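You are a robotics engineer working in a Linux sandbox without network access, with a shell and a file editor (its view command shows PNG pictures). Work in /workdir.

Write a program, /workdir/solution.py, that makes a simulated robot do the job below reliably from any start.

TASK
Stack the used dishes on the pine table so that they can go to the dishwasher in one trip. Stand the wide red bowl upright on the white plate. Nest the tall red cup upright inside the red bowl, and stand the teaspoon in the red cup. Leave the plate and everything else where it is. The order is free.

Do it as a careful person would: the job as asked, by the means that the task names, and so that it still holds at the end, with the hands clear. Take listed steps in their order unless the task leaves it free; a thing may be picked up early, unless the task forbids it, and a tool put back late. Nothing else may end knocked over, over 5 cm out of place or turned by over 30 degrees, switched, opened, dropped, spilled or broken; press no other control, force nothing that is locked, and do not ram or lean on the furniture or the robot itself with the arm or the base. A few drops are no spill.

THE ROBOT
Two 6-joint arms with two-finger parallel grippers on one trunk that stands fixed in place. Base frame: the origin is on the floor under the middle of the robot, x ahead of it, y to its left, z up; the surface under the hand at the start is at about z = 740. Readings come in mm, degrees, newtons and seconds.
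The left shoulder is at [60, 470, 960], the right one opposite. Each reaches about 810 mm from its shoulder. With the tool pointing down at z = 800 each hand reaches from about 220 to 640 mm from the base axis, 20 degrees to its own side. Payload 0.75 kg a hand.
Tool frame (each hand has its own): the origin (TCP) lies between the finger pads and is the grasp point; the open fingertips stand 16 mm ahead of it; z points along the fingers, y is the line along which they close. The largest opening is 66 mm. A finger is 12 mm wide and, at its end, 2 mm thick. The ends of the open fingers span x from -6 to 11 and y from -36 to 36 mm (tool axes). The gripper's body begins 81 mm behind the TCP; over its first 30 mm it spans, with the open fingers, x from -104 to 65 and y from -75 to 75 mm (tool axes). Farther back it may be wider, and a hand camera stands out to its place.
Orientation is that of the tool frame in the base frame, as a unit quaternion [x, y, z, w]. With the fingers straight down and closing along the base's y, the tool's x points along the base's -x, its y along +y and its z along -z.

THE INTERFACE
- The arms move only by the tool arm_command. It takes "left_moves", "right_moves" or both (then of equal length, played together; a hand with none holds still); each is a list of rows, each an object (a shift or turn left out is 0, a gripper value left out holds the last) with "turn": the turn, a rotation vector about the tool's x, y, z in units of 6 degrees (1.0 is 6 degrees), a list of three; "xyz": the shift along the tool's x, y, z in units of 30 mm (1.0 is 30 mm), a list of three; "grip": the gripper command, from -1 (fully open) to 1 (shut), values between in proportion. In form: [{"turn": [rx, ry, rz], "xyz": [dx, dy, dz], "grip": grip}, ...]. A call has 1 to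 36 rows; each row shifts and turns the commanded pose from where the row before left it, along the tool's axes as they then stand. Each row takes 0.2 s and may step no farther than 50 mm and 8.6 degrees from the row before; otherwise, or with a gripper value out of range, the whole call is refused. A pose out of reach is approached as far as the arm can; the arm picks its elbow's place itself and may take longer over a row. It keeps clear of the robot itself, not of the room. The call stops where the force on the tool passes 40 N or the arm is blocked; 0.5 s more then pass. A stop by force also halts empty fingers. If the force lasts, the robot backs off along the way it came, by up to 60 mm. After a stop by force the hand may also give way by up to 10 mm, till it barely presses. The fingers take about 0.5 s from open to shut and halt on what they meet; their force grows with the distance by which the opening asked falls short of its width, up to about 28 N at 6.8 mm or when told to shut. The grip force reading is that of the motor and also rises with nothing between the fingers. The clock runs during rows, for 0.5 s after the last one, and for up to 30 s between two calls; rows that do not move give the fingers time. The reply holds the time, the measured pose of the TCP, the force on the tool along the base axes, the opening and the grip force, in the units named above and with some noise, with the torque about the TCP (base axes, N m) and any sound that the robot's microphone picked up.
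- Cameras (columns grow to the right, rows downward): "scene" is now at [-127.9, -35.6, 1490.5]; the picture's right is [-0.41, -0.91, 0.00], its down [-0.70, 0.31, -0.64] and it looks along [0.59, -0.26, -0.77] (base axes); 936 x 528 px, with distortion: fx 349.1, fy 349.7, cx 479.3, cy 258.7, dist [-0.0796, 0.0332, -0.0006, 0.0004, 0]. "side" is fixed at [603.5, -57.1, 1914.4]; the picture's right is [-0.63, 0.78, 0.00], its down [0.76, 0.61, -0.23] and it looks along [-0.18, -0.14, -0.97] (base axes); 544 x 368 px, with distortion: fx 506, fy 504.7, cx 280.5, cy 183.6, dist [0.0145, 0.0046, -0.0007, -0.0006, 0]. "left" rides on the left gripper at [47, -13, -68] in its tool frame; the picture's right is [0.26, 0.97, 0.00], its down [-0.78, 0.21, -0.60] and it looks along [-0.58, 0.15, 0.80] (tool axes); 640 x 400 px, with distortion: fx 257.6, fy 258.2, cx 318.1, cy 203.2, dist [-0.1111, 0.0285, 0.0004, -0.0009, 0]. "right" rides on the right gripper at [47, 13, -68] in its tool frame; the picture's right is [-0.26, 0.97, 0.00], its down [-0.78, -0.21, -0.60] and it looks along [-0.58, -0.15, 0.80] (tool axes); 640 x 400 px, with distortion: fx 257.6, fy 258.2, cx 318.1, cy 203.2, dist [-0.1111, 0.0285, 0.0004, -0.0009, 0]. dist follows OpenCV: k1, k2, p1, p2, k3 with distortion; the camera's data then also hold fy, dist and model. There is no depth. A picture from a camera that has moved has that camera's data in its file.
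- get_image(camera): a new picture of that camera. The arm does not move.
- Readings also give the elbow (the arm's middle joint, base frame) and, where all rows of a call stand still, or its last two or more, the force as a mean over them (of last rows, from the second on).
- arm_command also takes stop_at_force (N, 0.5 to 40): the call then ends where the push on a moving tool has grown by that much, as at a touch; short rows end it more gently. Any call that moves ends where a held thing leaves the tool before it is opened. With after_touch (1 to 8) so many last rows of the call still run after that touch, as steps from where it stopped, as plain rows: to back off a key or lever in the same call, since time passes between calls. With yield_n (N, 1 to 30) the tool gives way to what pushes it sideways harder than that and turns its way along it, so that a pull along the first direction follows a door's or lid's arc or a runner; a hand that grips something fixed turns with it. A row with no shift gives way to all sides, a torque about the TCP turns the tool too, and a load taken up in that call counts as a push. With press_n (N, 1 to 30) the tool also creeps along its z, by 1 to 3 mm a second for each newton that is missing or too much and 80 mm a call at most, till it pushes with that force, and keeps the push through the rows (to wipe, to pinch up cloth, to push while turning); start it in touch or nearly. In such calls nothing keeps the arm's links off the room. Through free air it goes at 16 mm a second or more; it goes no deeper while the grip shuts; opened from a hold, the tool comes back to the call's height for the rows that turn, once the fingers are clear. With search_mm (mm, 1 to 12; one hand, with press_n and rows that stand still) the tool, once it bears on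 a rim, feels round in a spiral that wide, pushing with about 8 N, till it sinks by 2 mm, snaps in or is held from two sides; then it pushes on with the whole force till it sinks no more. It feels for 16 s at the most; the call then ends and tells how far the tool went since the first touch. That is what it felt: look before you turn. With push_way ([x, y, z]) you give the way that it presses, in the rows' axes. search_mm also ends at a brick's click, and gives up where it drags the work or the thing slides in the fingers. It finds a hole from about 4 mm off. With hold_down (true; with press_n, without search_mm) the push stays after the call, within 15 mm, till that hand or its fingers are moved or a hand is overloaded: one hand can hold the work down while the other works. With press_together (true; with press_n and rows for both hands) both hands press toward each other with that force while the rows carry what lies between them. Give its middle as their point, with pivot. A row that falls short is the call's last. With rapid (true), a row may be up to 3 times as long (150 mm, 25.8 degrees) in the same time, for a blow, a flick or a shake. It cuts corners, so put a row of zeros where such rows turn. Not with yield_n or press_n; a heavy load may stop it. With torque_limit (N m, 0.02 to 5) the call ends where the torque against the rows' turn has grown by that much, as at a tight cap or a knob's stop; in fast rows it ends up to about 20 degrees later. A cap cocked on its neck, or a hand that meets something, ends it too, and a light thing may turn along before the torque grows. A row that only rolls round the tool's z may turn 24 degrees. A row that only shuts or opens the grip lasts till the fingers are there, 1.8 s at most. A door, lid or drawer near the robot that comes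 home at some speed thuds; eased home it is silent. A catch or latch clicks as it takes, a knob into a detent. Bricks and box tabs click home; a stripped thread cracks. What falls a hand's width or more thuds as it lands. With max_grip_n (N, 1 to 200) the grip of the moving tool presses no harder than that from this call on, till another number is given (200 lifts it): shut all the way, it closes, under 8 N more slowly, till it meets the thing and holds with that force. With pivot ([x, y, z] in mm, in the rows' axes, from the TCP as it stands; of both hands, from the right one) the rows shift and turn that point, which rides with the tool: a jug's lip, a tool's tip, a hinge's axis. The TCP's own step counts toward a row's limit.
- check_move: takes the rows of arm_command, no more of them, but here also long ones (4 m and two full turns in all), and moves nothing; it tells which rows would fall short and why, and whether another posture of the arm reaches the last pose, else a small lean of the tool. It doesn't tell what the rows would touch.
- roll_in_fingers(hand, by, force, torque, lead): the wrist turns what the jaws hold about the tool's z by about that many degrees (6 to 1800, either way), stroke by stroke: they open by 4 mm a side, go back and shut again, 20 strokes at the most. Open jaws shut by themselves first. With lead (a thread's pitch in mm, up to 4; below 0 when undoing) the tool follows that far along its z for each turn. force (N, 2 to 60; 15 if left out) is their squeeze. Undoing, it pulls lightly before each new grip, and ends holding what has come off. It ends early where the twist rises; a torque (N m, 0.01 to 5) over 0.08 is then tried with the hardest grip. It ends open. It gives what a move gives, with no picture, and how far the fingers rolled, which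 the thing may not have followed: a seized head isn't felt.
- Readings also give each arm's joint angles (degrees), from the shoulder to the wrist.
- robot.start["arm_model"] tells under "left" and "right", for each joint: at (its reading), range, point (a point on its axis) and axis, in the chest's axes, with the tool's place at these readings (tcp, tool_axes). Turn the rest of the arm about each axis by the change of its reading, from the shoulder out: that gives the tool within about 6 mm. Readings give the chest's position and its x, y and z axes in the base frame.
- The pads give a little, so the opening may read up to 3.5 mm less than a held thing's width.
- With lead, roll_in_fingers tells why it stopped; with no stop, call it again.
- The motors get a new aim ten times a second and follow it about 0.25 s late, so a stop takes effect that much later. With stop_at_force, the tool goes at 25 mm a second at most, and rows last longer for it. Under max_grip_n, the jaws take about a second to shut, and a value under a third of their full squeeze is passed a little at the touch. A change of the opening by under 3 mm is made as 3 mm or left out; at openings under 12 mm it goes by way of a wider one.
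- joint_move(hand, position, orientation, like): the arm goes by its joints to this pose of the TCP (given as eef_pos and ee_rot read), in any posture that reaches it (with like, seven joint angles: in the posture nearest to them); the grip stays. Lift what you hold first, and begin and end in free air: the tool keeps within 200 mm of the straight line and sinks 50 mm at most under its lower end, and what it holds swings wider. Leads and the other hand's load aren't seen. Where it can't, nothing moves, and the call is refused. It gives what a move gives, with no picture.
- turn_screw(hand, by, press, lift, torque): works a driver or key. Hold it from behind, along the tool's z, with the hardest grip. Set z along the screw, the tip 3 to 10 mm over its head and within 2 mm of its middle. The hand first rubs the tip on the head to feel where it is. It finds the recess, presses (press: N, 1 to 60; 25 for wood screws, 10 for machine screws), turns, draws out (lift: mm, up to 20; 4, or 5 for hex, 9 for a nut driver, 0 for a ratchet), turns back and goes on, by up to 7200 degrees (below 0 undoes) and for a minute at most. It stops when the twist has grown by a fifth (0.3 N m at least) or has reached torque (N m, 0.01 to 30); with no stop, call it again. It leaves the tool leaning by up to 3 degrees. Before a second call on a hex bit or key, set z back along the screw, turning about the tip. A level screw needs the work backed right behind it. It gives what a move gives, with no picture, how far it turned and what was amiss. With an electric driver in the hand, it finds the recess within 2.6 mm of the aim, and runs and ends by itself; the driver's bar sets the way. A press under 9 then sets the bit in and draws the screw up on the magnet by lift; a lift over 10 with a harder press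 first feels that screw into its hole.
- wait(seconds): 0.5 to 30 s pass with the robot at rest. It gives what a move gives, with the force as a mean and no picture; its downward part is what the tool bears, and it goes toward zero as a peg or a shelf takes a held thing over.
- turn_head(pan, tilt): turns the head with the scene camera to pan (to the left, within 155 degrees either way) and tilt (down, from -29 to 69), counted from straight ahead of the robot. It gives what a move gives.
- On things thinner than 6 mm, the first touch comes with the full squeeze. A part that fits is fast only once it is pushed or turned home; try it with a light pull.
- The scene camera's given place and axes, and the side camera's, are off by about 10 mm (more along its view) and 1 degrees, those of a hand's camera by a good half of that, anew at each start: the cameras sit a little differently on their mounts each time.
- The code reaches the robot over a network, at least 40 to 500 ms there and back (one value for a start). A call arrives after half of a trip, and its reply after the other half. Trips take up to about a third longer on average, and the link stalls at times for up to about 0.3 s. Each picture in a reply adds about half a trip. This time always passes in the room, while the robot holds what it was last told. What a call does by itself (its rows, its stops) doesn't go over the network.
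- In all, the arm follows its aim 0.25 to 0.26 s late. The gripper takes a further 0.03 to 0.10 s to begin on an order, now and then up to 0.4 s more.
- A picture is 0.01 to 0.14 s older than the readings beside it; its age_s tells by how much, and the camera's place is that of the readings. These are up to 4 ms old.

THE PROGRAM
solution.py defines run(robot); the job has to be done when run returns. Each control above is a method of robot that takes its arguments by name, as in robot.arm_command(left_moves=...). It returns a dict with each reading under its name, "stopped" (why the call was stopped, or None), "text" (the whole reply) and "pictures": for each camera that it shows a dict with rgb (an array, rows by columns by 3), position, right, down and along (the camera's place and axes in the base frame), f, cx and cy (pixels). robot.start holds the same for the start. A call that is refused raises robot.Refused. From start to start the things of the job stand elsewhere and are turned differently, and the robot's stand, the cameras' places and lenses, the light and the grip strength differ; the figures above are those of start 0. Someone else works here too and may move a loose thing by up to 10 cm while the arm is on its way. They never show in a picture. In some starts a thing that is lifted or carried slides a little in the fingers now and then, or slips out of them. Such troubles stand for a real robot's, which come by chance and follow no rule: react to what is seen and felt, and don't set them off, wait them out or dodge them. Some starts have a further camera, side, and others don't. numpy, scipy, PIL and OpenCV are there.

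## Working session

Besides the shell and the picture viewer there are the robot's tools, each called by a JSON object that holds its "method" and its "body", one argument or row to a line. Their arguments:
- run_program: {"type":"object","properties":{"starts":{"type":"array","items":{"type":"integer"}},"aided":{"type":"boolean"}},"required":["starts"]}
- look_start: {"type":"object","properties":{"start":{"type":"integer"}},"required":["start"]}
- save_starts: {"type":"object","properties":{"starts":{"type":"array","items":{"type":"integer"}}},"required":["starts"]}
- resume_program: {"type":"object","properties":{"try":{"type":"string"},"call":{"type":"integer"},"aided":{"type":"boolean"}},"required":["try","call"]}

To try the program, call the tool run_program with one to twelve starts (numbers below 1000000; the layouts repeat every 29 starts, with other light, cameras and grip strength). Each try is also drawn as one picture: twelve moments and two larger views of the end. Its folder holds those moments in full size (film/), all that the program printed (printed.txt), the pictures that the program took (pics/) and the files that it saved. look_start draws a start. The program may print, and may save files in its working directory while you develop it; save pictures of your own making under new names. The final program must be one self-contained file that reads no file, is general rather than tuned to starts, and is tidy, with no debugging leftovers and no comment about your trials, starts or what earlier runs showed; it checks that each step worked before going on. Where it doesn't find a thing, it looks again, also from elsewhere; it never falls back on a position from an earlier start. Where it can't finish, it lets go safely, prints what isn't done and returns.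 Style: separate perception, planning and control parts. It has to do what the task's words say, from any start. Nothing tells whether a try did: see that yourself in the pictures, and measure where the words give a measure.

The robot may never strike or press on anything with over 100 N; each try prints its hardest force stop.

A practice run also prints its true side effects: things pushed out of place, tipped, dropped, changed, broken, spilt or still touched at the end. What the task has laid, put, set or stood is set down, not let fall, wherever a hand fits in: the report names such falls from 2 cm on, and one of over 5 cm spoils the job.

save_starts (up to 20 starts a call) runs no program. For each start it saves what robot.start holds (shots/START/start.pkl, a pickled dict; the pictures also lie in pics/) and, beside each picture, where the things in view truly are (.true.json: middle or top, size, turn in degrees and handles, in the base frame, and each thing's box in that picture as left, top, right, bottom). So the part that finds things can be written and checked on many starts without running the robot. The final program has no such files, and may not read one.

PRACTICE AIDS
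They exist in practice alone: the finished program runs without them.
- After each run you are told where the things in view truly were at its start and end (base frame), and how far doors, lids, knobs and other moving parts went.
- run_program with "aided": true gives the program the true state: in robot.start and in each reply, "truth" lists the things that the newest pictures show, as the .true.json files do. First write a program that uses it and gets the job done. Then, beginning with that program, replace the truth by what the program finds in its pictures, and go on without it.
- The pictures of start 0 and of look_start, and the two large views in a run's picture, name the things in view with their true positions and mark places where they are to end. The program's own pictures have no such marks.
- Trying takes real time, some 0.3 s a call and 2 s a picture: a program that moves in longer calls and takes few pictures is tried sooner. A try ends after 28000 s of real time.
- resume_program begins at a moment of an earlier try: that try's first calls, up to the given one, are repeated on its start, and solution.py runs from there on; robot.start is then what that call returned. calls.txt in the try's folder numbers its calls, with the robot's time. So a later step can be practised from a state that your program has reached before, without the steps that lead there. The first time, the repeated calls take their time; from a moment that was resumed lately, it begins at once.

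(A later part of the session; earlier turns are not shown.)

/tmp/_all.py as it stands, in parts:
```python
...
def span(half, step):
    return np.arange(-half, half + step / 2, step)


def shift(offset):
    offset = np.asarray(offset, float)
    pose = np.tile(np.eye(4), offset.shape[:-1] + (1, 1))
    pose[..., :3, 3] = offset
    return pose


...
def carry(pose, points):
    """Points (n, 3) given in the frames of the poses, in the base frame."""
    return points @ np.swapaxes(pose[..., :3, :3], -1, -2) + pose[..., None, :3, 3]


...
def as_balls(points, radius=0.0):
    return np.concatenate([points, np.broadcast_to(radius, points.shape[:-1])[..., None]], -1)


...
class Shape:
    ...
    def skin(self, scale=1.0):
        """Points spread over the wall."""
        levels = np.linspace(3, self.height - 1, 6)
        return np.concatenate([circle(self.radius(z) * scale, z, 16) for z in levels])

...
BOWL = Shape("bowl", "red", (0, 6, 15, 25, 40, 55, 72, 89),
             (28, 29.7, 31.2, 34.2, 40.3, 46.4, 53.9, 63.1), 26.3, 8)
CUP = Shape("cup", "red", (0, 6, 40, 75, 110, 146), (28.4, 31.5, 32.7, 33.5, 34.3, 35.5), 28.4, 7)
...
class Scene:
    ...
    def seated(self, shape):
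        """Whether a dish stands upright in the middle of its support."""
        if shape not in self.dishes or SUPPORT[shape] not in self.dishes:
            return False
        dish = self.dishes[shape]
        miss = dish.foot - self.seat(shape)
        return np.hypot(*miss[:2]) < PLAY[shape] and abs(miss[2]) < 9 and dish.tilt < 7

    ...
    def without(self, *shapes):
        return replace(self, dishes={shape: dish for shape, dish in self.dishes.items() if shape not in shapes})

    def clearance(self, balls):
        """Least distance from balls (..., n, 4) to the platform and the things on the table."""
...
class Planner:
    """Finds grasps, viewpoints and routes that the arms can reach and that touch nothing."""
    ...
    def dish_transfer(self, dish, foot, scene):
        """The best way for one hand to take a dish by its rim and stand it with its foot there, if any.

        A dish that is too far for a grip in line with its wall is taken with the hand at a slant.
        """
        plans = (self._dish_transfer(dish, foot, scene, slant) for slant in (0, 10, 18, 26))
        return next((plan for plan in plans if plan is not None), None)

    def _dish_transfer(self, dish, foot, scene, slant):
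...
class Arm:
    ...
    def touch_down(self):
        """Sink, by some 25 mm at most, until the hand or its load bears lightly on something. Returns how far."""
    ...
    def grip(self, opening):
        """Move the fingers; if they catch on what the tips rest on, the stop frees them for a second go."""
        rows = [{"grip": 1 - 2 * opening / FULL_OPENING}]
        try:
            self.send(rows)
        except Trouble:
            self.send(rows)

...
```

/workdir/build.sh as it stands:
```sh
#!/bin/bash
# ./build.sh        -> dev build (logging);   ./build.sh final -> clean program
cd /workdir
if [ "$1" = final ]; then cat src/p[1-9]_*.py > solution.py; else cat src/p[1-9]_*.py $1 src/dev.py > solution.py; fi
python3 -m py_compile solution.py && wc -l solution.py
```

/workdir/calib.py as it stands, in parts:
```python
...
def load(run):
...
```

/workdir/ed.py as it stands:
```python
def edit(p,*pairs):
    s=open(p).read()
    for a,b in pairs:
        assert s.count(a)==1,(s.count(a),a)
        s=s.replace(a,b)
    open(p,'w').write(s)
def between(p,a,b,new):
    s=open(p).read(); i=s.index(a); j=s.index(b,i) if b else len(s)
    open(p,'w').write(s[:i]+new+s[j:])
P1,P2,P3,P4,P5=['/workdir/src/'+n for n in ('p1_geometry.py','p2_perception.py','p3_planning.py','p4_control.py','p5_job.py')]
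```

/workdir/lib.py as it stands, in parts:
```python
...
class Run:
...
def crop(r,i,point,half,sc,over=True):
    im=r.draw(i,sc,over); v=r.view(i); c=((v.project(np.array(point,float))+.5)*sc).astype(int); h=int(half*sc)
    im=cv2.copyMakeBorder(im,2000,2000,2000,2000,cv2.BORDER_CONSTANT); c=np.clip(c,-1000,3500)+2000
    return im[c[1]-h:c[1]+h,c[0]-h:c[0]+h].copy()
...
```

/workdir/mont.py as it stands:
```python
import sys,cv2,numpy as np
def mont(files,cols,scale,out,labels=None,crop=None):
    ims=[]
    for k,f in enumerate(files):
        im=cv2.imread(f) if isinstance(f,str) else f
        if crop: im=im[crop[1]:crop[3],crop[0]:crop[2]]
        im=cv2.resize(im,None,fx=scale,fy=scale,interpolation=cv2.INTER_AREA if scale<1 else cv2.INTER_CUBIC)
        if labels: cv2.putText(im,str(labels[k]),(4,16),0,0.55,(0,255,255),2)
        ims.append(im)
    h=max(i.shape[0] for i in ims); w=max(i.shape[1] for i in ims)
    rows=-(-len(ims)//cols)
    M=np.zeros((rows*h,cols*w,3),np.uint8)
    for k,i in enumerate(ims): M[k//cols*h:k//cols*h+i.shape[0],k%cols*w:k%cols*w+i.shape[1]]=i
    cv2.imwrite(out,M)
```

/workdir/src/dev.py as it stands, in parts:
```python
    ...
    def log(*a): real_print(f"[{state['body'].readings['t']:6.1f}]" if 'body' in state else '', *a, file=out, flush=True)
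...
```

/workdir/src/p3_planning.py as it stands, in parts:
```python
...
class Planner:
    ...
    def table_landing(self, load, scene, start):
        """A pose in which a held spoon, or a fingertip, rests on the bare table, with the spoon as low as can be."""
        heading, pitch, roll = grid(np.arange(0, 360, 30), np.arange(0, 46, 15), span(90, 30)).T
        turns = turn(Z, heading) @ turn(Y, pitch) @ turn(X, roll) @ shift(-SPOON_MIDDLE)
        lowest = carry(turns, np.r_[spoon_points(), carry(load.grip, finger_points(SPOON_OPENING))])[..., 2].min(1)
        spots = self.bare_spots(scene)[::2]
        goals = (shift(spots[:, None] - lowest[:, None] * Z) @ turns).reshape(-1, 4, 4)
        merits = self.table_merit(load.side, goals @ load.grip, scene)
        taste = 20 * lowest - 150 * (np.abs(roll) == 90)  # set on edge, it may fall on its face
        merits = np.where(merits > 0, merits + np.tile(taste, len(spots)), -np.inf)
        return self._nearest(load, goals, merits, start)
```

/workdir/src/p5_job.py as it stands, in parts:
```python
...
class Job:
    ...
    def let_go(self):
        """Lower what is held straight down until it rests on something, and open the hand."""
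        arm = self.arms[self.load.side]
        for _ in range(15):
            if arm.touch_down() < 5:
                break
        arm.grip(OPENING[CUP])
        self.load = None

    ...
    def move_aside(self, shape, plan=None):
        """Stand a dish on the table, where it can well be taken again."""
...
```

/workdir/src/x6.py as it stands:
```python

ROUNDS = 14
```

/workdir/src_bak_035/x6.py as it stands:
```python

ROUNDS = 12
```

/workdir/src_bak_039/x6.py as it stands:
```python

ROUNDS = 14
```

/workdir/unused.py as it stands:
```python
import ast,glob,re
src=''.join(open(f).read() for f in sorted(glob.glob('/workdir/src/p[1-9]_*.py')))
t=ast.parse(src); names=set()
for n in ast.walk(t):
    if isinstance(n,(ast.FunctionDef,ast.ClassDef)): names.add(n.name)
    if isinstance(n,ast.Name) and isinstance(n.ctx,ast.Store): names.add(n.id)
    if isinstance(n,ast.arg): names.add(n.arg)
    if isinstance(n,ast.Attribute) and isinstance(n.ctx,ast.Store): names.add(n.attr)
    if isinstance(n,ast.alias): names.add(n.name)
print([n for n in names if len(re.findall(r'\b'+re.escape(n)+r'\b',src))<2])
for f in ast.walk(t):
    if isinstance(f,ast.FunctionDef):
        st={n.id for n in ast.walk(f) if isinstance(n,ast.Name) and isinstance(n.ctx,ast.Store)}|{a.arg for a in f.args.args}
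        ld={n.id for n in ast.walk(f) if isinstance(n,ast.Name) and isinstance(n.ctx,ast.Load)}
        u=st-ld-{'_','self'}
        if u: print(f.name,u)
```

```bash
cd /workdir && for s in 34 39 47; do echo == $s; sed -n '/SETUP/,$p' runs/042_start$s/out.txt | grep -E "TROUBLE|grip 0|touch|held|put_aside|lay_spoon|spoon \[" | cut -c1-200; done
```

```text
== 34
[ 224.3] lay_spoon
[ 239.2]    touch [360.5  42.  806.3] [-4.1, -16.6, 9.9] tips 793.8
[ 254.9]    spoon ['s63', 'l64', 'r65'] 0.61 [384.5  37.2 747. ] yaw 6 z 742 err[-1.5 -3.8 -1. ] T(6.0, 176, [737.0, 759.0])
[ 264.1]    spoon ['l66'] 0.75 [382.3  40.2 747. ] yaw 4 z 742 err[-3.7 -0.8 -1. ] T(6.0, 176, [737.0, 759.0])
[ 264.1]    spoon ['l66'] 0.32 [382.3  40.2 747. ] yaw -168 z 742 err[-3.7 -0.8 -1. ] T(6.0, 176, [737.0, 759.0])
[ 269.4]    spoon ['l67'] 0.77 [379.5  40.2 747. ] yaw 4 z 742 err[-6.5 -0.8 -1. ] T(6.0, 176, [737.0, 759.0])
[ 274.3]    touch [378.8  39.  758.6] [-5.0, 8.4, 9.7] tips 741.5
[ 276.7]    left grip 0 -> 6.1 27.1 [378.2  39.3 758.6] F [2.4, -2.4, 5.0]
[ 289.6]    held ['s68', 'l69', 'r70'] 0.73 [370.5  85.4 842.1] yaw 57 z 787 err[ 1.5 -7.6  8.1] T(61.0, 128, [774.0, 893.0]) change [-0.  5. -2.] hold [63.  -0.5 13.3]
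[ 289.6]    held ['s68', 'l69', 'r70'] 0.57 [371.4  86.  844.9] yaw 56 z 789 err[ 2.4 -7.  10.9] T(61.0, 128, [774.0, 893.0]) change [ -0.  -19.5   2.5] hold [65.  -0.   2.8]
[ 297.8]    right grip 0 -> 1.8 27.1 [346.   62.9 883.7] F [-2.6, -6.3, 3.5]
[ 303.7]    held ['s71', 'l72', 'r73'] 0.77 [369.5  85.1 840.1] yaw 61 z 784 err[ 2.5 -4.9 11.1] T(61.0, 130, [771.0, 888.0]) change [-0.2  0.5  2.5] hold [19.8  3.7  5.2]
[ 303.7]    held ['s71', 'l72', 'r73'] 0.90 [367.9  82.2 841.4] yaw 59 z 789 err[ 0.9 -7.8 12.4] T(61.0, 130, [771.0, 888.0]) change [ 0.1 -0.5 -1.5] hold [23.3 -3.  -0.6]
[ 317.8]    held ['s74', 'l75'] 0.21 [ 323.7 -147.4 1002.9] yaw -120 z 933 err[ 6.7  1.6 11.9] T(-26.0, 90, [921.0, 1061.0]) change [ 0.1  0.5 -1.5] hold [19.8  3.7  5.2]
[ 317.8]    held ['s74', 'l75'] 0.22 [ 322.4 -149.6 1003.1] yaw -14 z 933 err[ 5.4 -0.6 12.1] T(-26.0, 90, [921.0, 1061.0]) change [-0.2 -1.5  2.5] hold [20.3 -3.7 -0.6]
[ 346.8]    spoon ['s77', 'l78', 'r79'] 0.56 [ 282.9 -147.8  757.5] yaw -108 z 750 err[-53.1  -4.8 -81.5] T(-147.0, 83, [769.0, 910.0])
== 39
[ 186.8] lay_spoon
[ 201.0]    touch [533.4 -48.3 787.4] [-15.3, -8.7, 8.7] tips 778.0
[ 215.5]    spoon ['s56', 'l57', 'r58'] 1.04 [528.  -19.5 747. ] yaw 99 z 742 err[-1.  -1.5 -1. ] T(91.0, 176, [737.0, 759.0])
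[ 229.0]    spoon ['r59'] 0.57 [527.2 -25.2 747. ] yaw 92 z 742 err[-1.8 -7.2 -1. ] T(91.0, 176, [737.0, 759.0])
[ 229.0]    spoon ['r59'] 0.29 [527.5 -27.7 747. ] yaw -84 z 742 err[-1.5 -9.7 -1. ] T(91.0, 176, [737.0, 759.0])
[ 232.0]    spoon ['r60'] 0.50 [527.2 -28.  747. ] yaw 93 z 742 err[ -1.8 -10.   -1. ] T(91.0, 176, [737.0, 759.0])
[ 236.5]    touch [523.8 -38.5 759.1] [0.4, 1.0, 9.9] tips 739.8
[ 238.7]    right grip 0 -> 5.5 32.1 [523.2 -38.7 758.5] F [5.6, 6.0, 3.6]
[ 253.5]    held ['s61', 'l62', 'r63'] 0.75 [480.2  -7.3 857.1] yaw -123 z 802 err[ 3.2  4.7 -0.9] T(-125.0, 130, [800.0, 917.0]) change [-0.3  6.5  1.5] hold [57.   0.1 19. ]
[ 253.5]    held ['s61', 'l62', 'r63'] 0.67 [480.   -7.9 865.4] yaw -122 z 812 err[3.  4.1 7.4] T(-125.0, 130, [800.0, 917.0]) change [ -0.8 -17.5  -1.6] hold [64.2 -0.1 -0.4]
[ 267.2]    left grip 0 -> 7.6 31.9 [500.2  21.2 900.6] F [-1.8, 0.1, 5.5]
[ 267.2] TROUBLE the left hand has missed the handle
[ 273.5] put_aside
[ 278.0] lay_spoon
[ 289.8]    touch [ 379.7 -263.   763.5] [1.7, 1.9, 6.1] tips 748.2
[ 301.3]    spoon ['s64', 'l65', 'r66'] 1.07 [ 360.4 -273.9  747. ] yaw -137 z 742 err[-1.6  0.1  0. ] T(-139.0, 13, [737.0, 758.0])
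[ 309.9]    spoon ['r67'] 0.68 [ 362.2 -272.4  747. ] yaw -138 z 742 err[0.2 1.6 0. ] T(-139.0, 13, [737.0, 758.0])
[ 309.9]    spoon ['r67'] 0.30 [ 355.2 -278.4  747. ] yaw 35 z 742 err[-6.8 -4.4  0. ] T(-139.0, 13, [737.0, 758.0])
[ 313.8]    spoon ['r68'] 0.66 [ 361.7 -272.6  747. ] yaw -138 z 742 err[-0.3  1.4  0. ] T(-139.0, 13, [737.0, 758.0])
[ 318.2]    touch [ 370.5 -264.9  756.5] [-3.9, -3.7, 10.8] tips 740.4
[ 320.4]    right grip 0 -> 5.2 32.1 [ 370.2 -264.5  756.4] F [1.3, 0.9, 2.1]
[ 332.4]    held ['s69', 'l70', 'r71'] 0.81 [485.2 -87.2 923.7] yaw -121 z 872 err[1.2 1.8 0.7] T(-125.0, 51, [863.0, 982.0]) change [-0.  2. -0.] hold [64.   0.5 14. ]
[ 332.4]    held ['s69', 'l70', 'r71'] 0.57 [485.4 -87.8 926.4] yaw -120 z 881 err[1.4 1.2 3.4] T(-125.0, 51, [863.0, 982.0]) change [-0.  -8.5  0. ] hold [67.  -0.   1.3]
[ 344.6]    left grip 0 -> 1.3 32.4 [504.7 -55.5 961.5] F [-18.4, 15.8, 0.2]
[ 349.2]    held ['s72', 'l73', 'r74'] 1.40 [485.4 -88.1 923.1] yaw -121 z 870 err[-0.6 -0.1 -0.9] T(-121.0, 51, [865.0, 983.0]) change [-0.   1.5 -0. ] hold [21.8  0.2  2.2]
[ 349.2]    held ['s72', 'l73', 'r74'] 0.97 [483.  -91.9 928. ] yaw -120 z 886 err[-3.  -3.9  4. ] T(-121.0, 51, [865.0, 983.0]) change [ 0.1  3.5 -0.5] hold [21.6 -0.9  4.2]
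[ 360.0]    held ['s75', 'r77'] 0.61 [291.9 -61.5 987.6] yaw 89 z 918 err[ 0.9  0.5 -3.4] T(91.0, 92, [919.0, 1062.0]) change [ 0.1  0.5 -1. ] hold [18.8  0.2  2.2]
[ 360.0]    held ['s75', 'r77'] 0.45 [293.5 -61.9 990.4] yaw 138 z 921 err[ 2.5  0.1 -0.6] T(91.0, 92, [919.0, 1062.0]) change [-0.1 -2.5  1.5] hold [21.8  0.6  2.4]
[ 365.8]    held ['s78', 'r80'] 0.55 [ 290.7  -63.2 1013.8] yaw 81 z 944 err[ 0.7  0.8 -1.2] T(72.0, 92, [944.0, 1086.0]) change [ 0.1 -0.  -0.5] hold [21.7  0.9  2.7]
[ 365.8]    held ['s78', 'r80'] 0.46 [ 293.3  -64.1 1014.5] yaw 145 z 945 err[ 3.3 -0.1 -0.5] T(72.0, 92, [944.0, 1086.0]) change [-0.2 -2.5  3. ] hold [22.8  2.8  1.9]
[ 393.4]    spoon ['s81', 'l82', 'r83'] 0.40 [ 646.2 -814.1  747. ] yaw 114 z 742 err[ 341.2 -758.1  -92. ] T(-150.0, 79, [768.0, 909.0])
== 47
[ 199.3] lay_spoon
[ 213.8]    touch [404.  -43.7 803.3] [-7.9, -7.8, 10.3] tips 792.2
[ 234.1]    spoon ['s56', 'l57', 'r58'] 1.10 [403.3 -20.  747. ] yaw 93 z 742 err[ 4.3 -2.  -1. ] T(90.0, 176, [737.0, 759.0])
[ 243.5]    spoon ['l59'] 0.64 [400.5 -17.5 747. ] yaw 94 z 742 err[ 1.5  0.5 -1. ] T(90.0, 176, [737.0, 759.0])
[ 243.5]    spoon ['l59'] 0.34 [401. -22. 747.] yaw -93 z 742 err[ 2. -4. -1.] T(90.0, 176, [737.0, 759.0])
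[ 247.4]    spoon ['l60'] 0.58 [400.5 -12.7 747. ] yaw 94 z 742 err[ 1.5  5.3 -1. ] T(90.0, 176, [737.0, 759.0])
[ 252.0]    touch [399.7 -20.  760.4] [-4.9, 4.7, 7.1] tips 742.2
[ 254.2]    left grip 0 -> 5.5 29.8 [401.1 -18.9 760.2] F [2.6, -4.3, 3.1]
[ 263.9]    held ['s61', 'l62', 'r63'] 0.27 [446.9   7.2 844.6] yaw 89 z 839 err[ 3.9 33.2 11.6] T(-92.0, 49, [776.0, 891.0]) change [  0.  -16.5  -1.5] hold [64.   0.  12.6]
[ 263.9]    held ['s61', 'l62', 'r63'] 0.51 [446.3   7.2 846.9] yaw 90 z 842 err[ 3.3 33.2 13.9] T(-92.0, 49, [776.0, 891.0]) change [ 0.   8.5 -0. ] hold [65.   0.5  2.8]
[ 263.9] TROUBLE the spoon has shifted in the fingers
[ 263.9] put_aside
[ 272.0]    touch [448.5   1.8 854.4] [-3.0, 2.3, 4.9] tips 838.9
[ 282.0]    spoon ['s64', 'l65', 'r66'] 1.28 [452.5  16.4 747. ] yaw -86 z 742 err[ 5.5 -1.6  0. ] T(-89.0, 13, [737.0, 758.0])
[ 291.5]    spoon ['l67'] 0.62 [450.2  16.7 747. ] yaw -88 z 742 err[ 3.2 -1.3  0. ] T(-89.0, 13, [737.0, 758.0])
[ 291.5]    spoon ['l67'] 0.40 [450.2  23.9 747. ] yaw 102 z 742 err[3.2 5.9 0. ] T(-89.0, 13, [737.0, 758.0])
[ 294.6]    spoon ['l68'] 0.58 [450.2  20.2 747. ] yaw -86 z 742 err[3.2 2.2 0. ] T(-89.0, 13, [737.0, 758.0])
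[ 299.3]    touch [448.4  23.1 761.4] [-0.9, 1.7, 9.6] tips 741.7
[ 301.5]    left grip 0 -> 4.9 30.2 [448.1  23.3 761.3] F [0.5, -1.1, 3.8]
[ 303.2]    held ['s69', 'l70', 'r71'] 0.68 [442.8  27.3 769.5] yaw -95 z 757 err[ 3.8  2.3 -1.5] T(-95.0, 80, [751.0, 790.0]) change [ 0.1 -0.  -1. ] hold [65.  -6.9  8.6]
[ 303.2]    held ['s69', 'l70', 'r71'] 0.31 [450.4  29.5 763.1] yaw -75 z 744 err[11.4  4.5 -7.9] T(-95.0, 80, [751.0, 790.0]) change [  2.5   0.  -13.8] hold [63.7 12.9 10.6]
[ 324.2]    held ['s72', 'l73', 'r74'] 0.46 [439.5   1.  834.2] yaw 88 z 779 err[ 2.5 -2.   2.2] T(89.0, 90, [767.0, 897.0]) change [ 0.  1. -0.] hold [65.1 -6.9  7.6]
[ 324.2]    held ['s72', 'l73', 'r74'] 0.45 [433.8   1.6 836.9] yaw 124 z 777 err[-3.2 -1.4  4.9] T(89.0, 90, [767.0, 897.0]) change [  2.   -0.  -10.8] hold [64.7  3.9 10.6]
[ 335.1]    right grip 0 -> 1.8 30.0 [446.3 -37.3 873.5] F [-12.7, -10.8, 0.9]
[ 340.9]    held ['s75', 'l76', 'r77'] 0.58 [438.5   1.2 834.3] yaw 87 z 779 err[ 2.5 -2.8  3.3] T(86.0, 91, [766.0, 896.0]) change [-0.1  1.   1.5] hold [20.3 -0.2 -1. ]
[ 340.9]    held ['s75', 'l76', 'r77'] 0.48 [440.8  -0.9 837.6] yaw 102 z 782 err[ 4.8 -4.9  6.6] T(86.0, 91, [766.0, 896.0]) change [ 0.1  0.  -1. ] hold [23.9  0.2  5. ]
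[ 355.1]    held ['s78', 'l79'] 0.56 [ 329.1 -302.  1007.2] yaw 34 z 937 err[ 3.1 -0.   4.2] T(-27.0, 93, [933.0, 1074.0]) change [0.  0.5 0. ] hold [20.  -0.2  1.9]
[ 355.1]    held ['s78', 'l79'] 0.45 [ 330.  -302.2 1007.2] yaw -159 z 937 err[ 4.  -0.2  4.2] T(-27.0, 93, [933.0, 1074.0]) change [ 0.  -3.5 -0.5] hold [19.8  0.2  5.5]
[ 383.4]    spoon ['s81', 'l82', 'r83'] 0.41 [ 414.3 -350.   756.4] yaw 92 z 742 err[ 96.3 -43.  -83.6] T(17.0, 95, [770.0, 910.0])
```

```bash
cd /workdir && awk '{t=substr($0,2,6)+0} t>=254 && t<=283' runs/042_start47/out.txt | cut -c1-220; python3 - <<'E'
from lib import *
r=Run('042_start47')
ims=[crop(r,i,[447,0,840],h,s,True) for i,h,s in ((61,67,3),(62,200,1),(63,200,1))]
r=Run('042_start39')
ims+=[crop(r,i,[485,0,870],h,s,True) for i,h,s in ((61,67,3),(62,200,1),(63,200,1))]
mont(ims,3,1,'/workdir/v/a.png',['61','62','63']*2)
E
```

```text
[ 254.2]    left grip 0 -> 5.5 29.8 [401.1 -18.9 760.2] F [2.6, -4.3, 3.1]
[ 255.9]       l pace10 at [396.9 -13.7 781.8] off [ -4.2   5.1 -23.4] 1.9deg F [11.9, -13.6, -10.3] w 5.3
[ 255.9] hand_over
[ 255.9] carry_spoon
[ 258.9]       l pace20 at [446.4   3.  854.3] off [ -3.6   1.4 -24.6] 2.5deg F [15.6, -11.9, -9.4] w 6.4
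[ 260.0]    right grip 40.0 -> 40.0 0.1 [ 322.1 -428.8 1087.3] F [2.3, -0.2, 3.6]
[ 263.9]       r pace36 at [ 450.4 -116.6  881.3] off [-0.7 -1.9 -0.1] 0.2deg F [-7.5, -4.0, 5.6] w 40.0
[ 263.9]    held ['s61', 'l62', 'r63'] 0.27 [446.9   7.2 844.6] yaw 89 z 839 err[ 3.9 33.2 11.6] T(-92.0, 49, [776.0, 891.0]) change [  0.  -16.5  -1.5] hold [64.   0.  12.6]
[ 263.9]    held ['s61', 'l62', 'r63'] 0.51 [446.3   7.2 846.9] yaw 90 z 842 err[ 3.3 33.2 13.9] T(-92.0, 49, [776.0, 891.0]) change [ 0.   8.5 -0. ] hold [65.   0.5  2.8]
[ 263.9] TROUBLE the spoon has shifted in the fingers
[ 263.9] PRINT Trying again: the spoon has shifted in the fingers
[ 263.9] withdraw
[ 263.9] put_aside
[ 269.6]       r pace36 at [ 325.8 -426.4 1088.5] off [ 3.5  3.3 -2.6] 0.7deg F [10.6, 0.1, 5.8] w 40.0
[ 269.6] let_go
[ 272.0]    touch [448.5   1.8 854.4] [-3.0, 2.3, 4.9] tips 838.9
[ 273.3]    left grip 36.0 -> 36.4 0.1 [449.5   1.7 854.6] F [5.0, -2.3, 2.4]
[ 277.1]       l pace36 at [ 330.4  431.8 1073.5] off [  3.5  -2.  -20.7] 0.5deg F [12.1, -0.7, 4.4] w 36.4
[ 280.0]    left grip 66.0 -> 65.9 0.0 [ 326.6  432.8 1087.2] F [-2.4, -1.4, -3.1]
[ 282.0]    right grip 66.0 -> 65.9 0.1 [ 323.7 -428.2 1088. ] F [-3.5, -0.3, -3.2]
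[ 282.0] next_step
[ 282.0] survey
[ 282.0] other_views
[ 282.0]    fit ['s64', 'l65', 'r66'] L  | plate [ 324.  -305.5  740. ] t0.0 130/137 err[ 3.  -0.5  0. ] T0 | bowl [ 325.1 -305.3  745.8] t0.3 262/283 err[ 3.2 -0.5 -0.7] T0 | cup [ 324.8 -306.   766.6] t0.3 322/330 err[
[ 282.0] see_spoon
[ 282.0]    spoon ['s64', 'l65', 'r66'] 1.28 [452.5  16.4 747. ] yaw -86 z 742 err[ 5.5 -1.6  0. ] T(-89.0, 13, [737.0, 758.0])
[ 282.0] locate_spoon
[ 282.0] other_views
[ 282.0] move_spoon
[ 282.0] take_spoon
```

View /workdir/v/a.png

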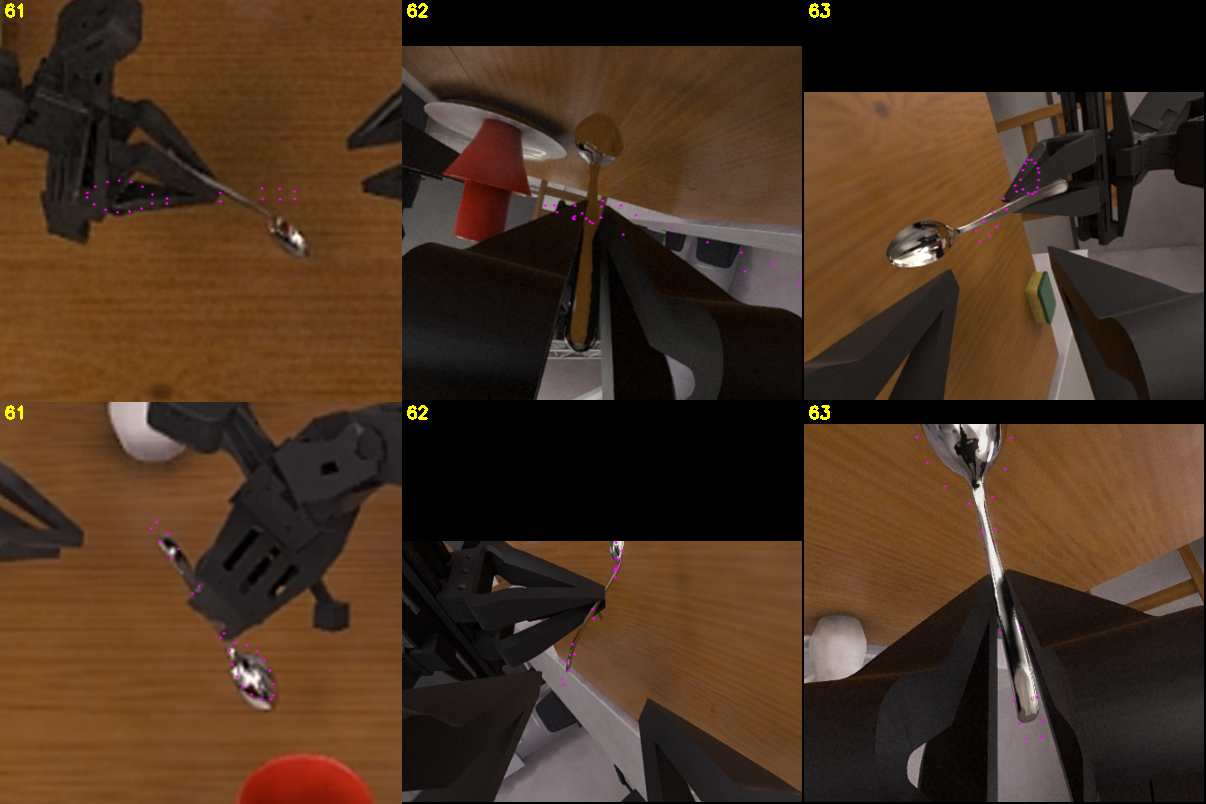

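```bash
cd /workdir && python3 - <<'E'
from ed import *
edit(P5,('''        arm = self.arms[self.load.side]
        for _ in range(15):
            if arm.touch_down() < 5:
                break
''','''        arm, sunk = self.arms[self.load.side], []
        for _ in range(20):
            sunk.append(arm.touch_down())
            if len(sunk) > 2 and sum(sunk[-3:]) < 8:  # the joints' friction alone may stall it once or twice
                break
'''))
edit(P3,('''np.arange(0, 46, 15), span(90, 30)).T''','''np.arange(0, 46, 15), np.arange(-150, 181, 30)).T'''),
('''taste = 20 * lowest - 150 * (np.abs(roll) == 90)  # set on edge, it may fall on its face''','''taste = 20 * lowest - 150 * (np.abs(roll) >= 90)  # it is to come to lie face up'''))
E
cat > src/x11.py <<'E'

ROUNDS = 10
def dev_hooks(wrap, log, LOG, state):
    """Practice set-up: first stand the bowl and the cup as far off as can be; then force the slanted grip."""
    first = Job.next_step; stage = {'n': 0}; plain = Planner.dish_transfer
    def far(self, shape, dists, angles):
        k = self.rig.kinematics['right']
        for d in dists:
            for a in angles:
                foot = k.shoulder * [1, 1, 0] + [d * np.cos(a), d * np.sin(a), 740]
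                if self.scene.without(shape).clearance(as_balls(carry(shift(foot), shape.skin()))) < 50: continue
                p = self.planner.dish_transfer(self.scene.dishes[shape], foot, self.scene)
                if p and p.side == 'right' and p.slack > 1:
                    log('SETUP', shape.name, d, foot); stage['n'] += 1
                    return self.move_aside(shape, p)
        stage['n'] += 1; log('SETUP none')
    def next_step(self):
        step = first(self)
        if stage['n'] == 0: return lambda: far(self, BOWL, range(762, 700, -6), (0.45, 0.35, 0.55))
        if stage['n'] == 1: return lambda: far(self, CUP, range(720, 650, -6), (0.1, 0.0, -0.1))
        if self.scene.seated(BOWL) and self.scene.seated(CUP): return None
        return step
    def forced(self, dish, foot, scene):
        if dish.shape is BOWL and stage['n'] == 2 and dish.foot[0] > 690:
            p = self._dish_transfer(dish, foot, scene, 26)
            if p: return p
        return plain(self, dish, foot, scene)
    Job.next_step = next_step; Planner.dish_transfer = forced
E
./build.sh src/x11.py
```

```text
2316 solution.py
```

{"method": "run_program", "body": {
  "starts": [55,84],
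  "aided": true
}}

```text
start 55: the program ran to its end; ended at 242 s after 223 calls; force stops 0; side effects: none; picture: runs/043_start55/film.png
truly, at the start (base frame, mm): red bowl middle [694.0, -168.0, 785.0], turned -7.0 degrees; side plate middle [429.0, -20.0, 750.0], turned -145.0 degrees; red cup middle [558.0, -289.0, 813.0], turned -6.0 degrees; teaspoon middle [670.0, 214.0, 747.0], turned 95.0 degrees
truly, at the end (base frame, mm): red bowl middle [432.0, -17.0, 791.0], turned -17.0 degrees; side plate middle [429.0, -20.0, 750.0], turned -145.0 degrees; red cup middle [432.0, -16.0, 839.0], turned -19.0 degrees; teaspoon middle [670.0, 214.0, 747.0], turned 95.0 degrees
Trying again: the right hand cannot set the bowl down there
Done: the bowl is on the plate, the cup in the bowl and the spoon in the cup.

start 84: the program ran to its end; ended at 263 s after 204 calls; force stops 0; side effects: none; picture: runs/043_start84/film.png
truly, at the start (base frame, mm): red bowl middle [694.0, -168.0, 785.0], turned -7.0 degrees; side plate middle [429.0, -20.0, 750.0], turned -145.0 degrees; red cup middle [558.0, -289.0, 813.0], turned -6.0 degrees; teaspoon middle [670.0, 214.0, 747.0], turned 95.0 degrees
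truly, at the end (base frame, mm): red bowl middle [432.0, -18.0, 791.0], turned 20.0 degrees; side plate middle [429.0, -20.0, 750.0], turned -145.0 degrees; red cup middle [433.0, -18.0, 840.0], turned -21.0 degrees; teaspoon middle [670.0, 214.0, 747.0], turned 95.0 degrees
Done: the bowl is on the plate, the cup in the bowl and the spoon in the cup.
```

```bash
cd /workdir && for s in 55 84; do echo == $s; grep -E "SETUP|TROUBLE|grip 0|touch|move_|put_aside" runs/043_start$s/out.txt | cut -c1-200; done
```

```text
== 55
[  30.4] SETUP bowl 756 [704.6 -74.8 740. ]
[  30.4] move_aside bowl
[  49.0]    right grip 0 -> 3.9 29.4 [ 654.5 -128.6  816.1] F [-13.6, -10.2, 6.0]
[  51.9] TROUBLE the right hand cannot set the bowl down there
[  51.9] put_aside
[  66.2]    touch [ 581.4 -114.6  817.2] [-6.9, -3.9, 11.4] tips 799.5
[  81.5] SETUP cup 702 [ 758.6 -399.9  740. ]
[  81.5] move_aside cup
[  97.0]    right grip 0 -> 5.9 29.3 [ 546.8 -325.4  884.6] F [-2.0, -1.5, 5.1]
[ 111.9]    touch [ 747.3 -431.7  886.2] [0.2, -1.2, 8.2] tips 873.5
[ 130.9] move_dish bowl
[ 144.7]    right grip 0 -> 3.1 29.3 [ 561.7 -169.5  812.6] F [-9.7, -6.5, 3.3]
[ 162.4]    touch [375.1 -28.1 818.8] [-1.4, -0.6, 10.0] tips 802.8
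[ 179.6] move_dish cup
[ 201.7]    right grip 0 -> 6.6 28.8 [ 752.7 -435.4  882.7] F [-21.8, -2.6, 1.0]
== 84
[  33.7] SETUP bowl 756 [ 740.8 -141.2  740. ]
[  33.7] move_aside bowl
[  53.7]    right grip 0 -> 4.6 22.7 [ 658.1 -123.4  816.1] F [-14.3, -9.7, 5.8]
[  69.4]    touch [ 691.5 -115.9  817.2] [-13.7, -6.0, 9.4] tips 799.3
[  89.8] SETUP cup 702 [ 758.6 -399.9  740. ]
[  89.8] move_aside cup
[ 107.7]    right grip 0 -> 6.4 23.0 [ 549.7 -320.8  885.1] F [-2.5, -2.0, 4.9]
[ 124.3]    touch [ 745.3 -429.4  885.1] [3.6, 0.0, 9.1] tips 872.2
[ 144.9] move_dish bowl
[ 164.8]    right grip 0 -> 3.4 23.0 [ 685.8 -151.1  812.8] F [-3.3, -1.4, 4.3]
[ 186.0]    touch [377.7 -31.5 820.2] [-3.4, -5.3, 10.1] tips 804.2
[ 203.4] move_dish cup
[ 218.8]    right grip 0 -> 5.8 22.7 [ 753.2 -434.3  885.9] F [6.0, 0.7, 5.4]
```

```bash
cd /workdir && rm -rf src_bak_043 && cp -r src src_bak_043 && ./build.sh src/x6.py && df -h . | tail -1 && du -sh runs
```

```text
2290 solution.py
/dev/vda        252G   12G   70G  15% /
10G	runs
```

{"method": "run_program", "body": {
  "starts": [166,167,168,169,170,171,172,173,174,175,176,177],
  "aided": true
}}

```text
start 166: the program ran to its end; ended at 261 s after 217 calls; force stops 0; side effects: none; picture: runs/044_start166/film.png
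truly, at the start (base frame, mm): red bowl middle [511.0, 194.0, 785.0], turned 97.0 degrees; side plate middle [308.0, -82.0, 750.0], turned 92.0 degrees; red cup middle [530.0, -212.0, 813.0], turned -180.0 degrees; teaspoon middle [372.0, 199.0, 747.0], turned 109.0 degrees
truly, at the end (base frame, mm): red bowl middle [310.0, -84.0, 791.0], turned 100.0 degrees; side plate middle [308.0, -82.0, 750.0], turned 92.0 degrees; red cup middle [310.0, -85.0, 840.0], turned 179.0 degrees; teaspoon middle [314.0, -100.0, 839.0], turned 76.0 degrees
Trying again: the left hand has lost its load
Done: the bowl is on the plate, the cup in the bowl and the spoon in the cup.

start 167: the program ran to its end; ended at 218 s after 185 calls; force stops 0; side effects: none; picture: runs/044_start167/film.png
truly, at the start (base frame, mm): red bowl middle [618.0, -104.0, 785.0], turned -46.0 degrees; side plate middle [333.0, -64.0, 750.0], turned -99.0 degrees; red cup middle [611.0, -294.0, 813.0], turned -34.0 degrees; teaspoon middle [337.0, 155.0, 747.0], turned 123.0 degrees
truly, at the end (base frame, mm): red bowl middle [334.0, -65.0, 791.0], turned -109.0 degrees; side plate middle [333.0, -64.0, 750.0], turned -99.0 degrees; red cup middle [334.0, -65.0, 839.0], turned -36.0 degrees; teaspoon middle [344.0, -68.0, 838.0], turned 177.0 degrees
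Done: the bowl is on the plate, the cup in the bowl and the spoon in the cup.

start 168: the program ran to its end; ended at 237 s after 174 calls; force stops 0; side effects: none; picture: runs/044_start168/film.png
truly, at the start (base frame, mm): red bowl middle [682.0, 143.0, 785.0], turned 12.0 degrees; side plate middle [328.0, 15.0, 750.0], turned -80.0 degrees; red cup middle [526.0, -266.0, 813.0], turned 61.0 degrees; teaspoon middle [385.0, 245.0, 747.0], turned -103.0 degrees
truly, at the end (base frame, mm): red bowl middle [332.0, 11.0, 791.0], turned -7.0 degrees; side plate middle [328.0, 15.0, 750.0], turned -80.0 degrees; red cup middle [333.0, 11.0, 840.0], turned 64.0 degrees; teaspoon middle [320.0, 18.0, 839.0], turned 5.0 degrees
Done: the bowl is on the plate, the cup in the bowl and the spoon in the cup.

start 169: the program ran to its end; ended at 257 s after 210 calls; force stops 0; side effects: none; picture: runs/044_start169/film.png
truly, at the start (base frame, mm): red bowl middle [573.0, -15.0, 785.0], turned -145.0 degrees; side plate middle [330.0, -209.0, 750.0], turned 14.0 degrees; red cup middle [531.0, -254.0, 813.0], turned -170.0 degrees; teaspoon middle [349.0, 47.0, 747.0], turned -88.0 degrees
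truly, at the end (base frame, mm): red bowl middle [327.0, -212.0, 791.0], turned -99.0 degrees; side plate middle [330.0, -209.0, 750.0], turned 14.0 degrees; red cup middle [328.0, -213.0, 840.0], turned -165.0 degrees; teaspoon middle [324.0, -213.0, 836.0], turned 4.0 degrees
Done: the bowl is on the plate, the cup in the bowl and the spoon in the cup.

start 170: the program ran to its end; ended at 225 s after 182 calls; force stops 0; side effects: none; picture: runs/044_start170/film.png
truly, at the start (base frame, mm): red bowl middle [539.0, 102.0, 785.0], turned -172.0 degrees; side plate middle [312.0, -131.0, 750.0], turned -91.0 degrees; red cup middle [491.0, -141.0, 813.0], turned -30.0 degrees; teaspoon middle [322.0, 79.0, 747.0], turned 89.0 degrees
truly, at the end (base frame, mm): red bowl middle [313.0, -134.0, 791.0], turned -174.0 degrees; side plate middle [312.0, -131.0, 750.0], turned -91.0 degrees; red cup middle [313.0, -135.0, 840.0], turned -33.0 degrees; teaspoon middle [321.0, -146.0, 839.0], turned 126.0 degrees
Done: the bowl is on the plate, the cup in the bowl and the spoon in the cup.

start 171: the program ran to its end; ended at 321 s after 201 calls; force stops 0; side effects: none; picture: runs/044_start171/film.png
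truly, at the start (base frame, mm): red bowl middle [694.0, -168.0, 785.0], turned -7.0 degrees; side plate middle [429.0, -20.0, 750.0], turned -145.0 degrees; red cup middle [558.0, -289.0, 813.0], turned -6.0 degrees; teaspoon middle [670.0, 214.0, 747.0], turned 95.0 degrees
truly, at the end (base frame, mm): red bowl middle [432.0, -15.0, 791.0], turned -10.0 degrees; side plate middle [429.0, -20.0, 750.0], turned -145.0 degrees; red cup middle [431.0, -15.0, 840.0], turned -9.0 degrees; teaspoon middle [440.0, -7.0, 839.0], turned -135.0 degrees
Trying again: the bowl has moved
Done: the bowl is on the plate, the cup in the bowl and the spoon in the cup.

start 172: the program ran to its end; ended at 263 s after 171 calls; force stops 0; side effects: none; picture: runs/044_start172/film.png
truly, at the start (base frame, mm): red bowl middle [593.0, -115.0, 785.0], turned -1.0 degrees; side plate middle [309.0, -184.0, 750.0], turned -90.0 degrees; red cup middle [442.0, -392.0, 813.0], turned 66.0 degrees; teaspoon middle [353.0, 57.0, 747.0], turned 59.0 degrees
truly, at the end (base frame, mm): red bowl middle [308.0, -184.0, 791.0], turned 43.0 degrees; side plate middle [309.0, -184.0, 750.0], turned -90.0 degrees; red cup middle [309.0, -184.0, 840.0], turned 63.0 degrees; teaspoon middle [323.0, -185.0, 839.0], turned 174.0 degrees
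Done: the bowl is on the plate, the cup in the bowl and the spoon in the cup.

start 173: the program ran to its end; ended at 305 s after 178 calls; force stops 0; side effects: none; picture: runs/044_start173/film.png
truly, at the start (base frame, mm): red bowl middle [617.0, 172.0, 785.0], turned -137.0 degrees; side plate middle [312.0, 38.0, 750.0], turned 88.0 degrees; red cup middle [541.0, -93.0, 813.0], turned -37.0 degrees; teaspoon middle [272.0, 359.0, 747.0], turned -88.0 degrees
truly, at the end (base frame, mm): red bowl middle [315.0, 36.0, 791.0], turned 180.0 degrees; side plate middle [312.0, 38.0, 750.0], turned 88.0 degrees; red cup middle [314.0, 36.0, 839.0], turned -32.0 degrees; teaspoon middle [305.0, 31.0, 838.0], turned 28.0 degrees
Done: the bowl is on the plate, the cup in the bowl and the spoon in the cup.

start 174: the program ran to its end; ended at 227 s after 164 calls; force stops 0; side effects: none; picture: runs/044_start174/film.png
truly, at the start (base frame, mm): red bowl middle [544.0, -100.0, 785.0], turned -105.0 degrees; side plate middle [333.0, -312.0, 750.0], turned -75.0 degrees; red cup middle [590.0, -322.0, 813.0], turned -136.0 degrees; teaspoon middle [269.0, -46.0, 747.0], turned -169.0 degrees
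truly, at the end (base frame, mm): red bowl middle [333.0, -313.0, 791.0], turned -83.0 degrees; side plate middle [333.0, -312.0, 750.0], turned -75.0 degrees; red cup middle [333.0, -312.0, 839.0], turned -142.0 degrees; teaspoon middle [339.0, -307.0, 838.0], turned -138.0 degrees
Done: the bowl is on the plate, the cup in the bowl and the spoon in the cup.

start 175: the program ran to its end; ended at 404 s after 288 calls; force stops 0; side effects: none; picture: runs/044_start175/film.png
truly, at the start (base frame, mm): red bowl middle [632.0, 217.0, 785.0], turned -43.0 degrees; side plate middle [328.0, 75.0, 750.0], turned 107.0 degrees; red cup middle [478.0, -157.0, 813.0], turned -155.0 degrees; teaspoon middle [297.0, 295.0, 747.0], turned 36.0 degrees
truly, at the end (base frame, mm): red bowl middle [333.0, 72.0, 791.0], turned -78.0 degrees; side plate middle [328.0, 75.0, 750.0], turned 107.0 degrees; red cup middle [334.0, 71.0, 839.0], turned -153.0 degrees; teaspoon middle [347.0, 63.0, 839.0], turned 145.0 degrees
Trying again: the right hand has missed the handle
Done: the bowl is on the plate, the cup in the bowl and the spoon in the cup.

start 176: the program ran to its end; ended at 237 s after 176 calls; force stops 0; side effects: none; picture: runs/044_start176/film.png
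truly, at the start (base frame, mm): red bowl middle [587.0, -100.0, 785.0], turned -85.0 degrees; side plate middle [320.0, -115.0, 750.0], turned -180.0 degrees; red cup middle [499.0, -239.0, 813.0], turned 36.0 degrees; teaspoon middle [277.0, 72.0, 747.0], turned 88.0 degrees
truly, at the end (base frame, mm): red bowl middle [319.0, -116.0, 791.0], turned -149.0 degrees; side plate middle [320.0, -115.0, 750.0], turned 180.0 degrees; red cup middle [318.0, -118.0, 840.0], turned 35.0 degrees; teaspoon middle [315.0, -133.0, 839.0], turned 72.0 degrees
Done: the bowl is on the plate, the cup in the bowl and the spoon in the cup.

start 177: the program ran to its end; ended at 253 s after 181 calls; force stops 0; side effects: none; picture: runs/044_start177/film.png
truly, at the start (base frame, mm): red bowl middle [587.0, 52.0, 785.0], turned 122.0 degrees; side plate middle [287.0, 4.0, 750.0], turned -162.0 degrees; red cup middle [497.0, -200.0, 813.0], turned 109.0 degrees; teaspoon middle [319.0, 227.0, 747.0], turned -10.0 degrees
truly, at the end (base frame, mm): red bowl middle [290.0, 6.0, 791.0], turned 167.0 degrees; side plate middle [287.0, 4.0, 750.0], turned -162.0 degrees; red cup middle [290.0, 6.0, 840.0], turned 110.0 degrees; teaspoon middle [302.0, 9.0, 840.0], turned 128.0 degrees
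Trying again: the bowl has moved
Done: the bowl is on the plate, the cup in the bowl and the spoon in the cup.
```

```bash
cd /workdir && cat build.sh && awk 'length>120' src/p*.py; python3 unused.py; wc -l src/p*.py; diff -rq src src_bak_043
```

```text
#!/bin/bash
# ./build.sh        -> dev build (logging);   ./build.sh final -> clean program
cd /workdir
if [ "$1" = final ]; then cat src/p[1-9]_*.py > solution.py; else cat src/p[1-9]_*.py $1 src/dev.py > solution.py; fi
python3 -m py_compile solution.py && wc -l solution.py
['numpy', 'run']
   365 src/p1_geometry.py
   671 src/p2_perception.py
   494 src/p3_planning.py
   179 src/p4_control.py
   509 src/p5_job.py
  2218 total
```

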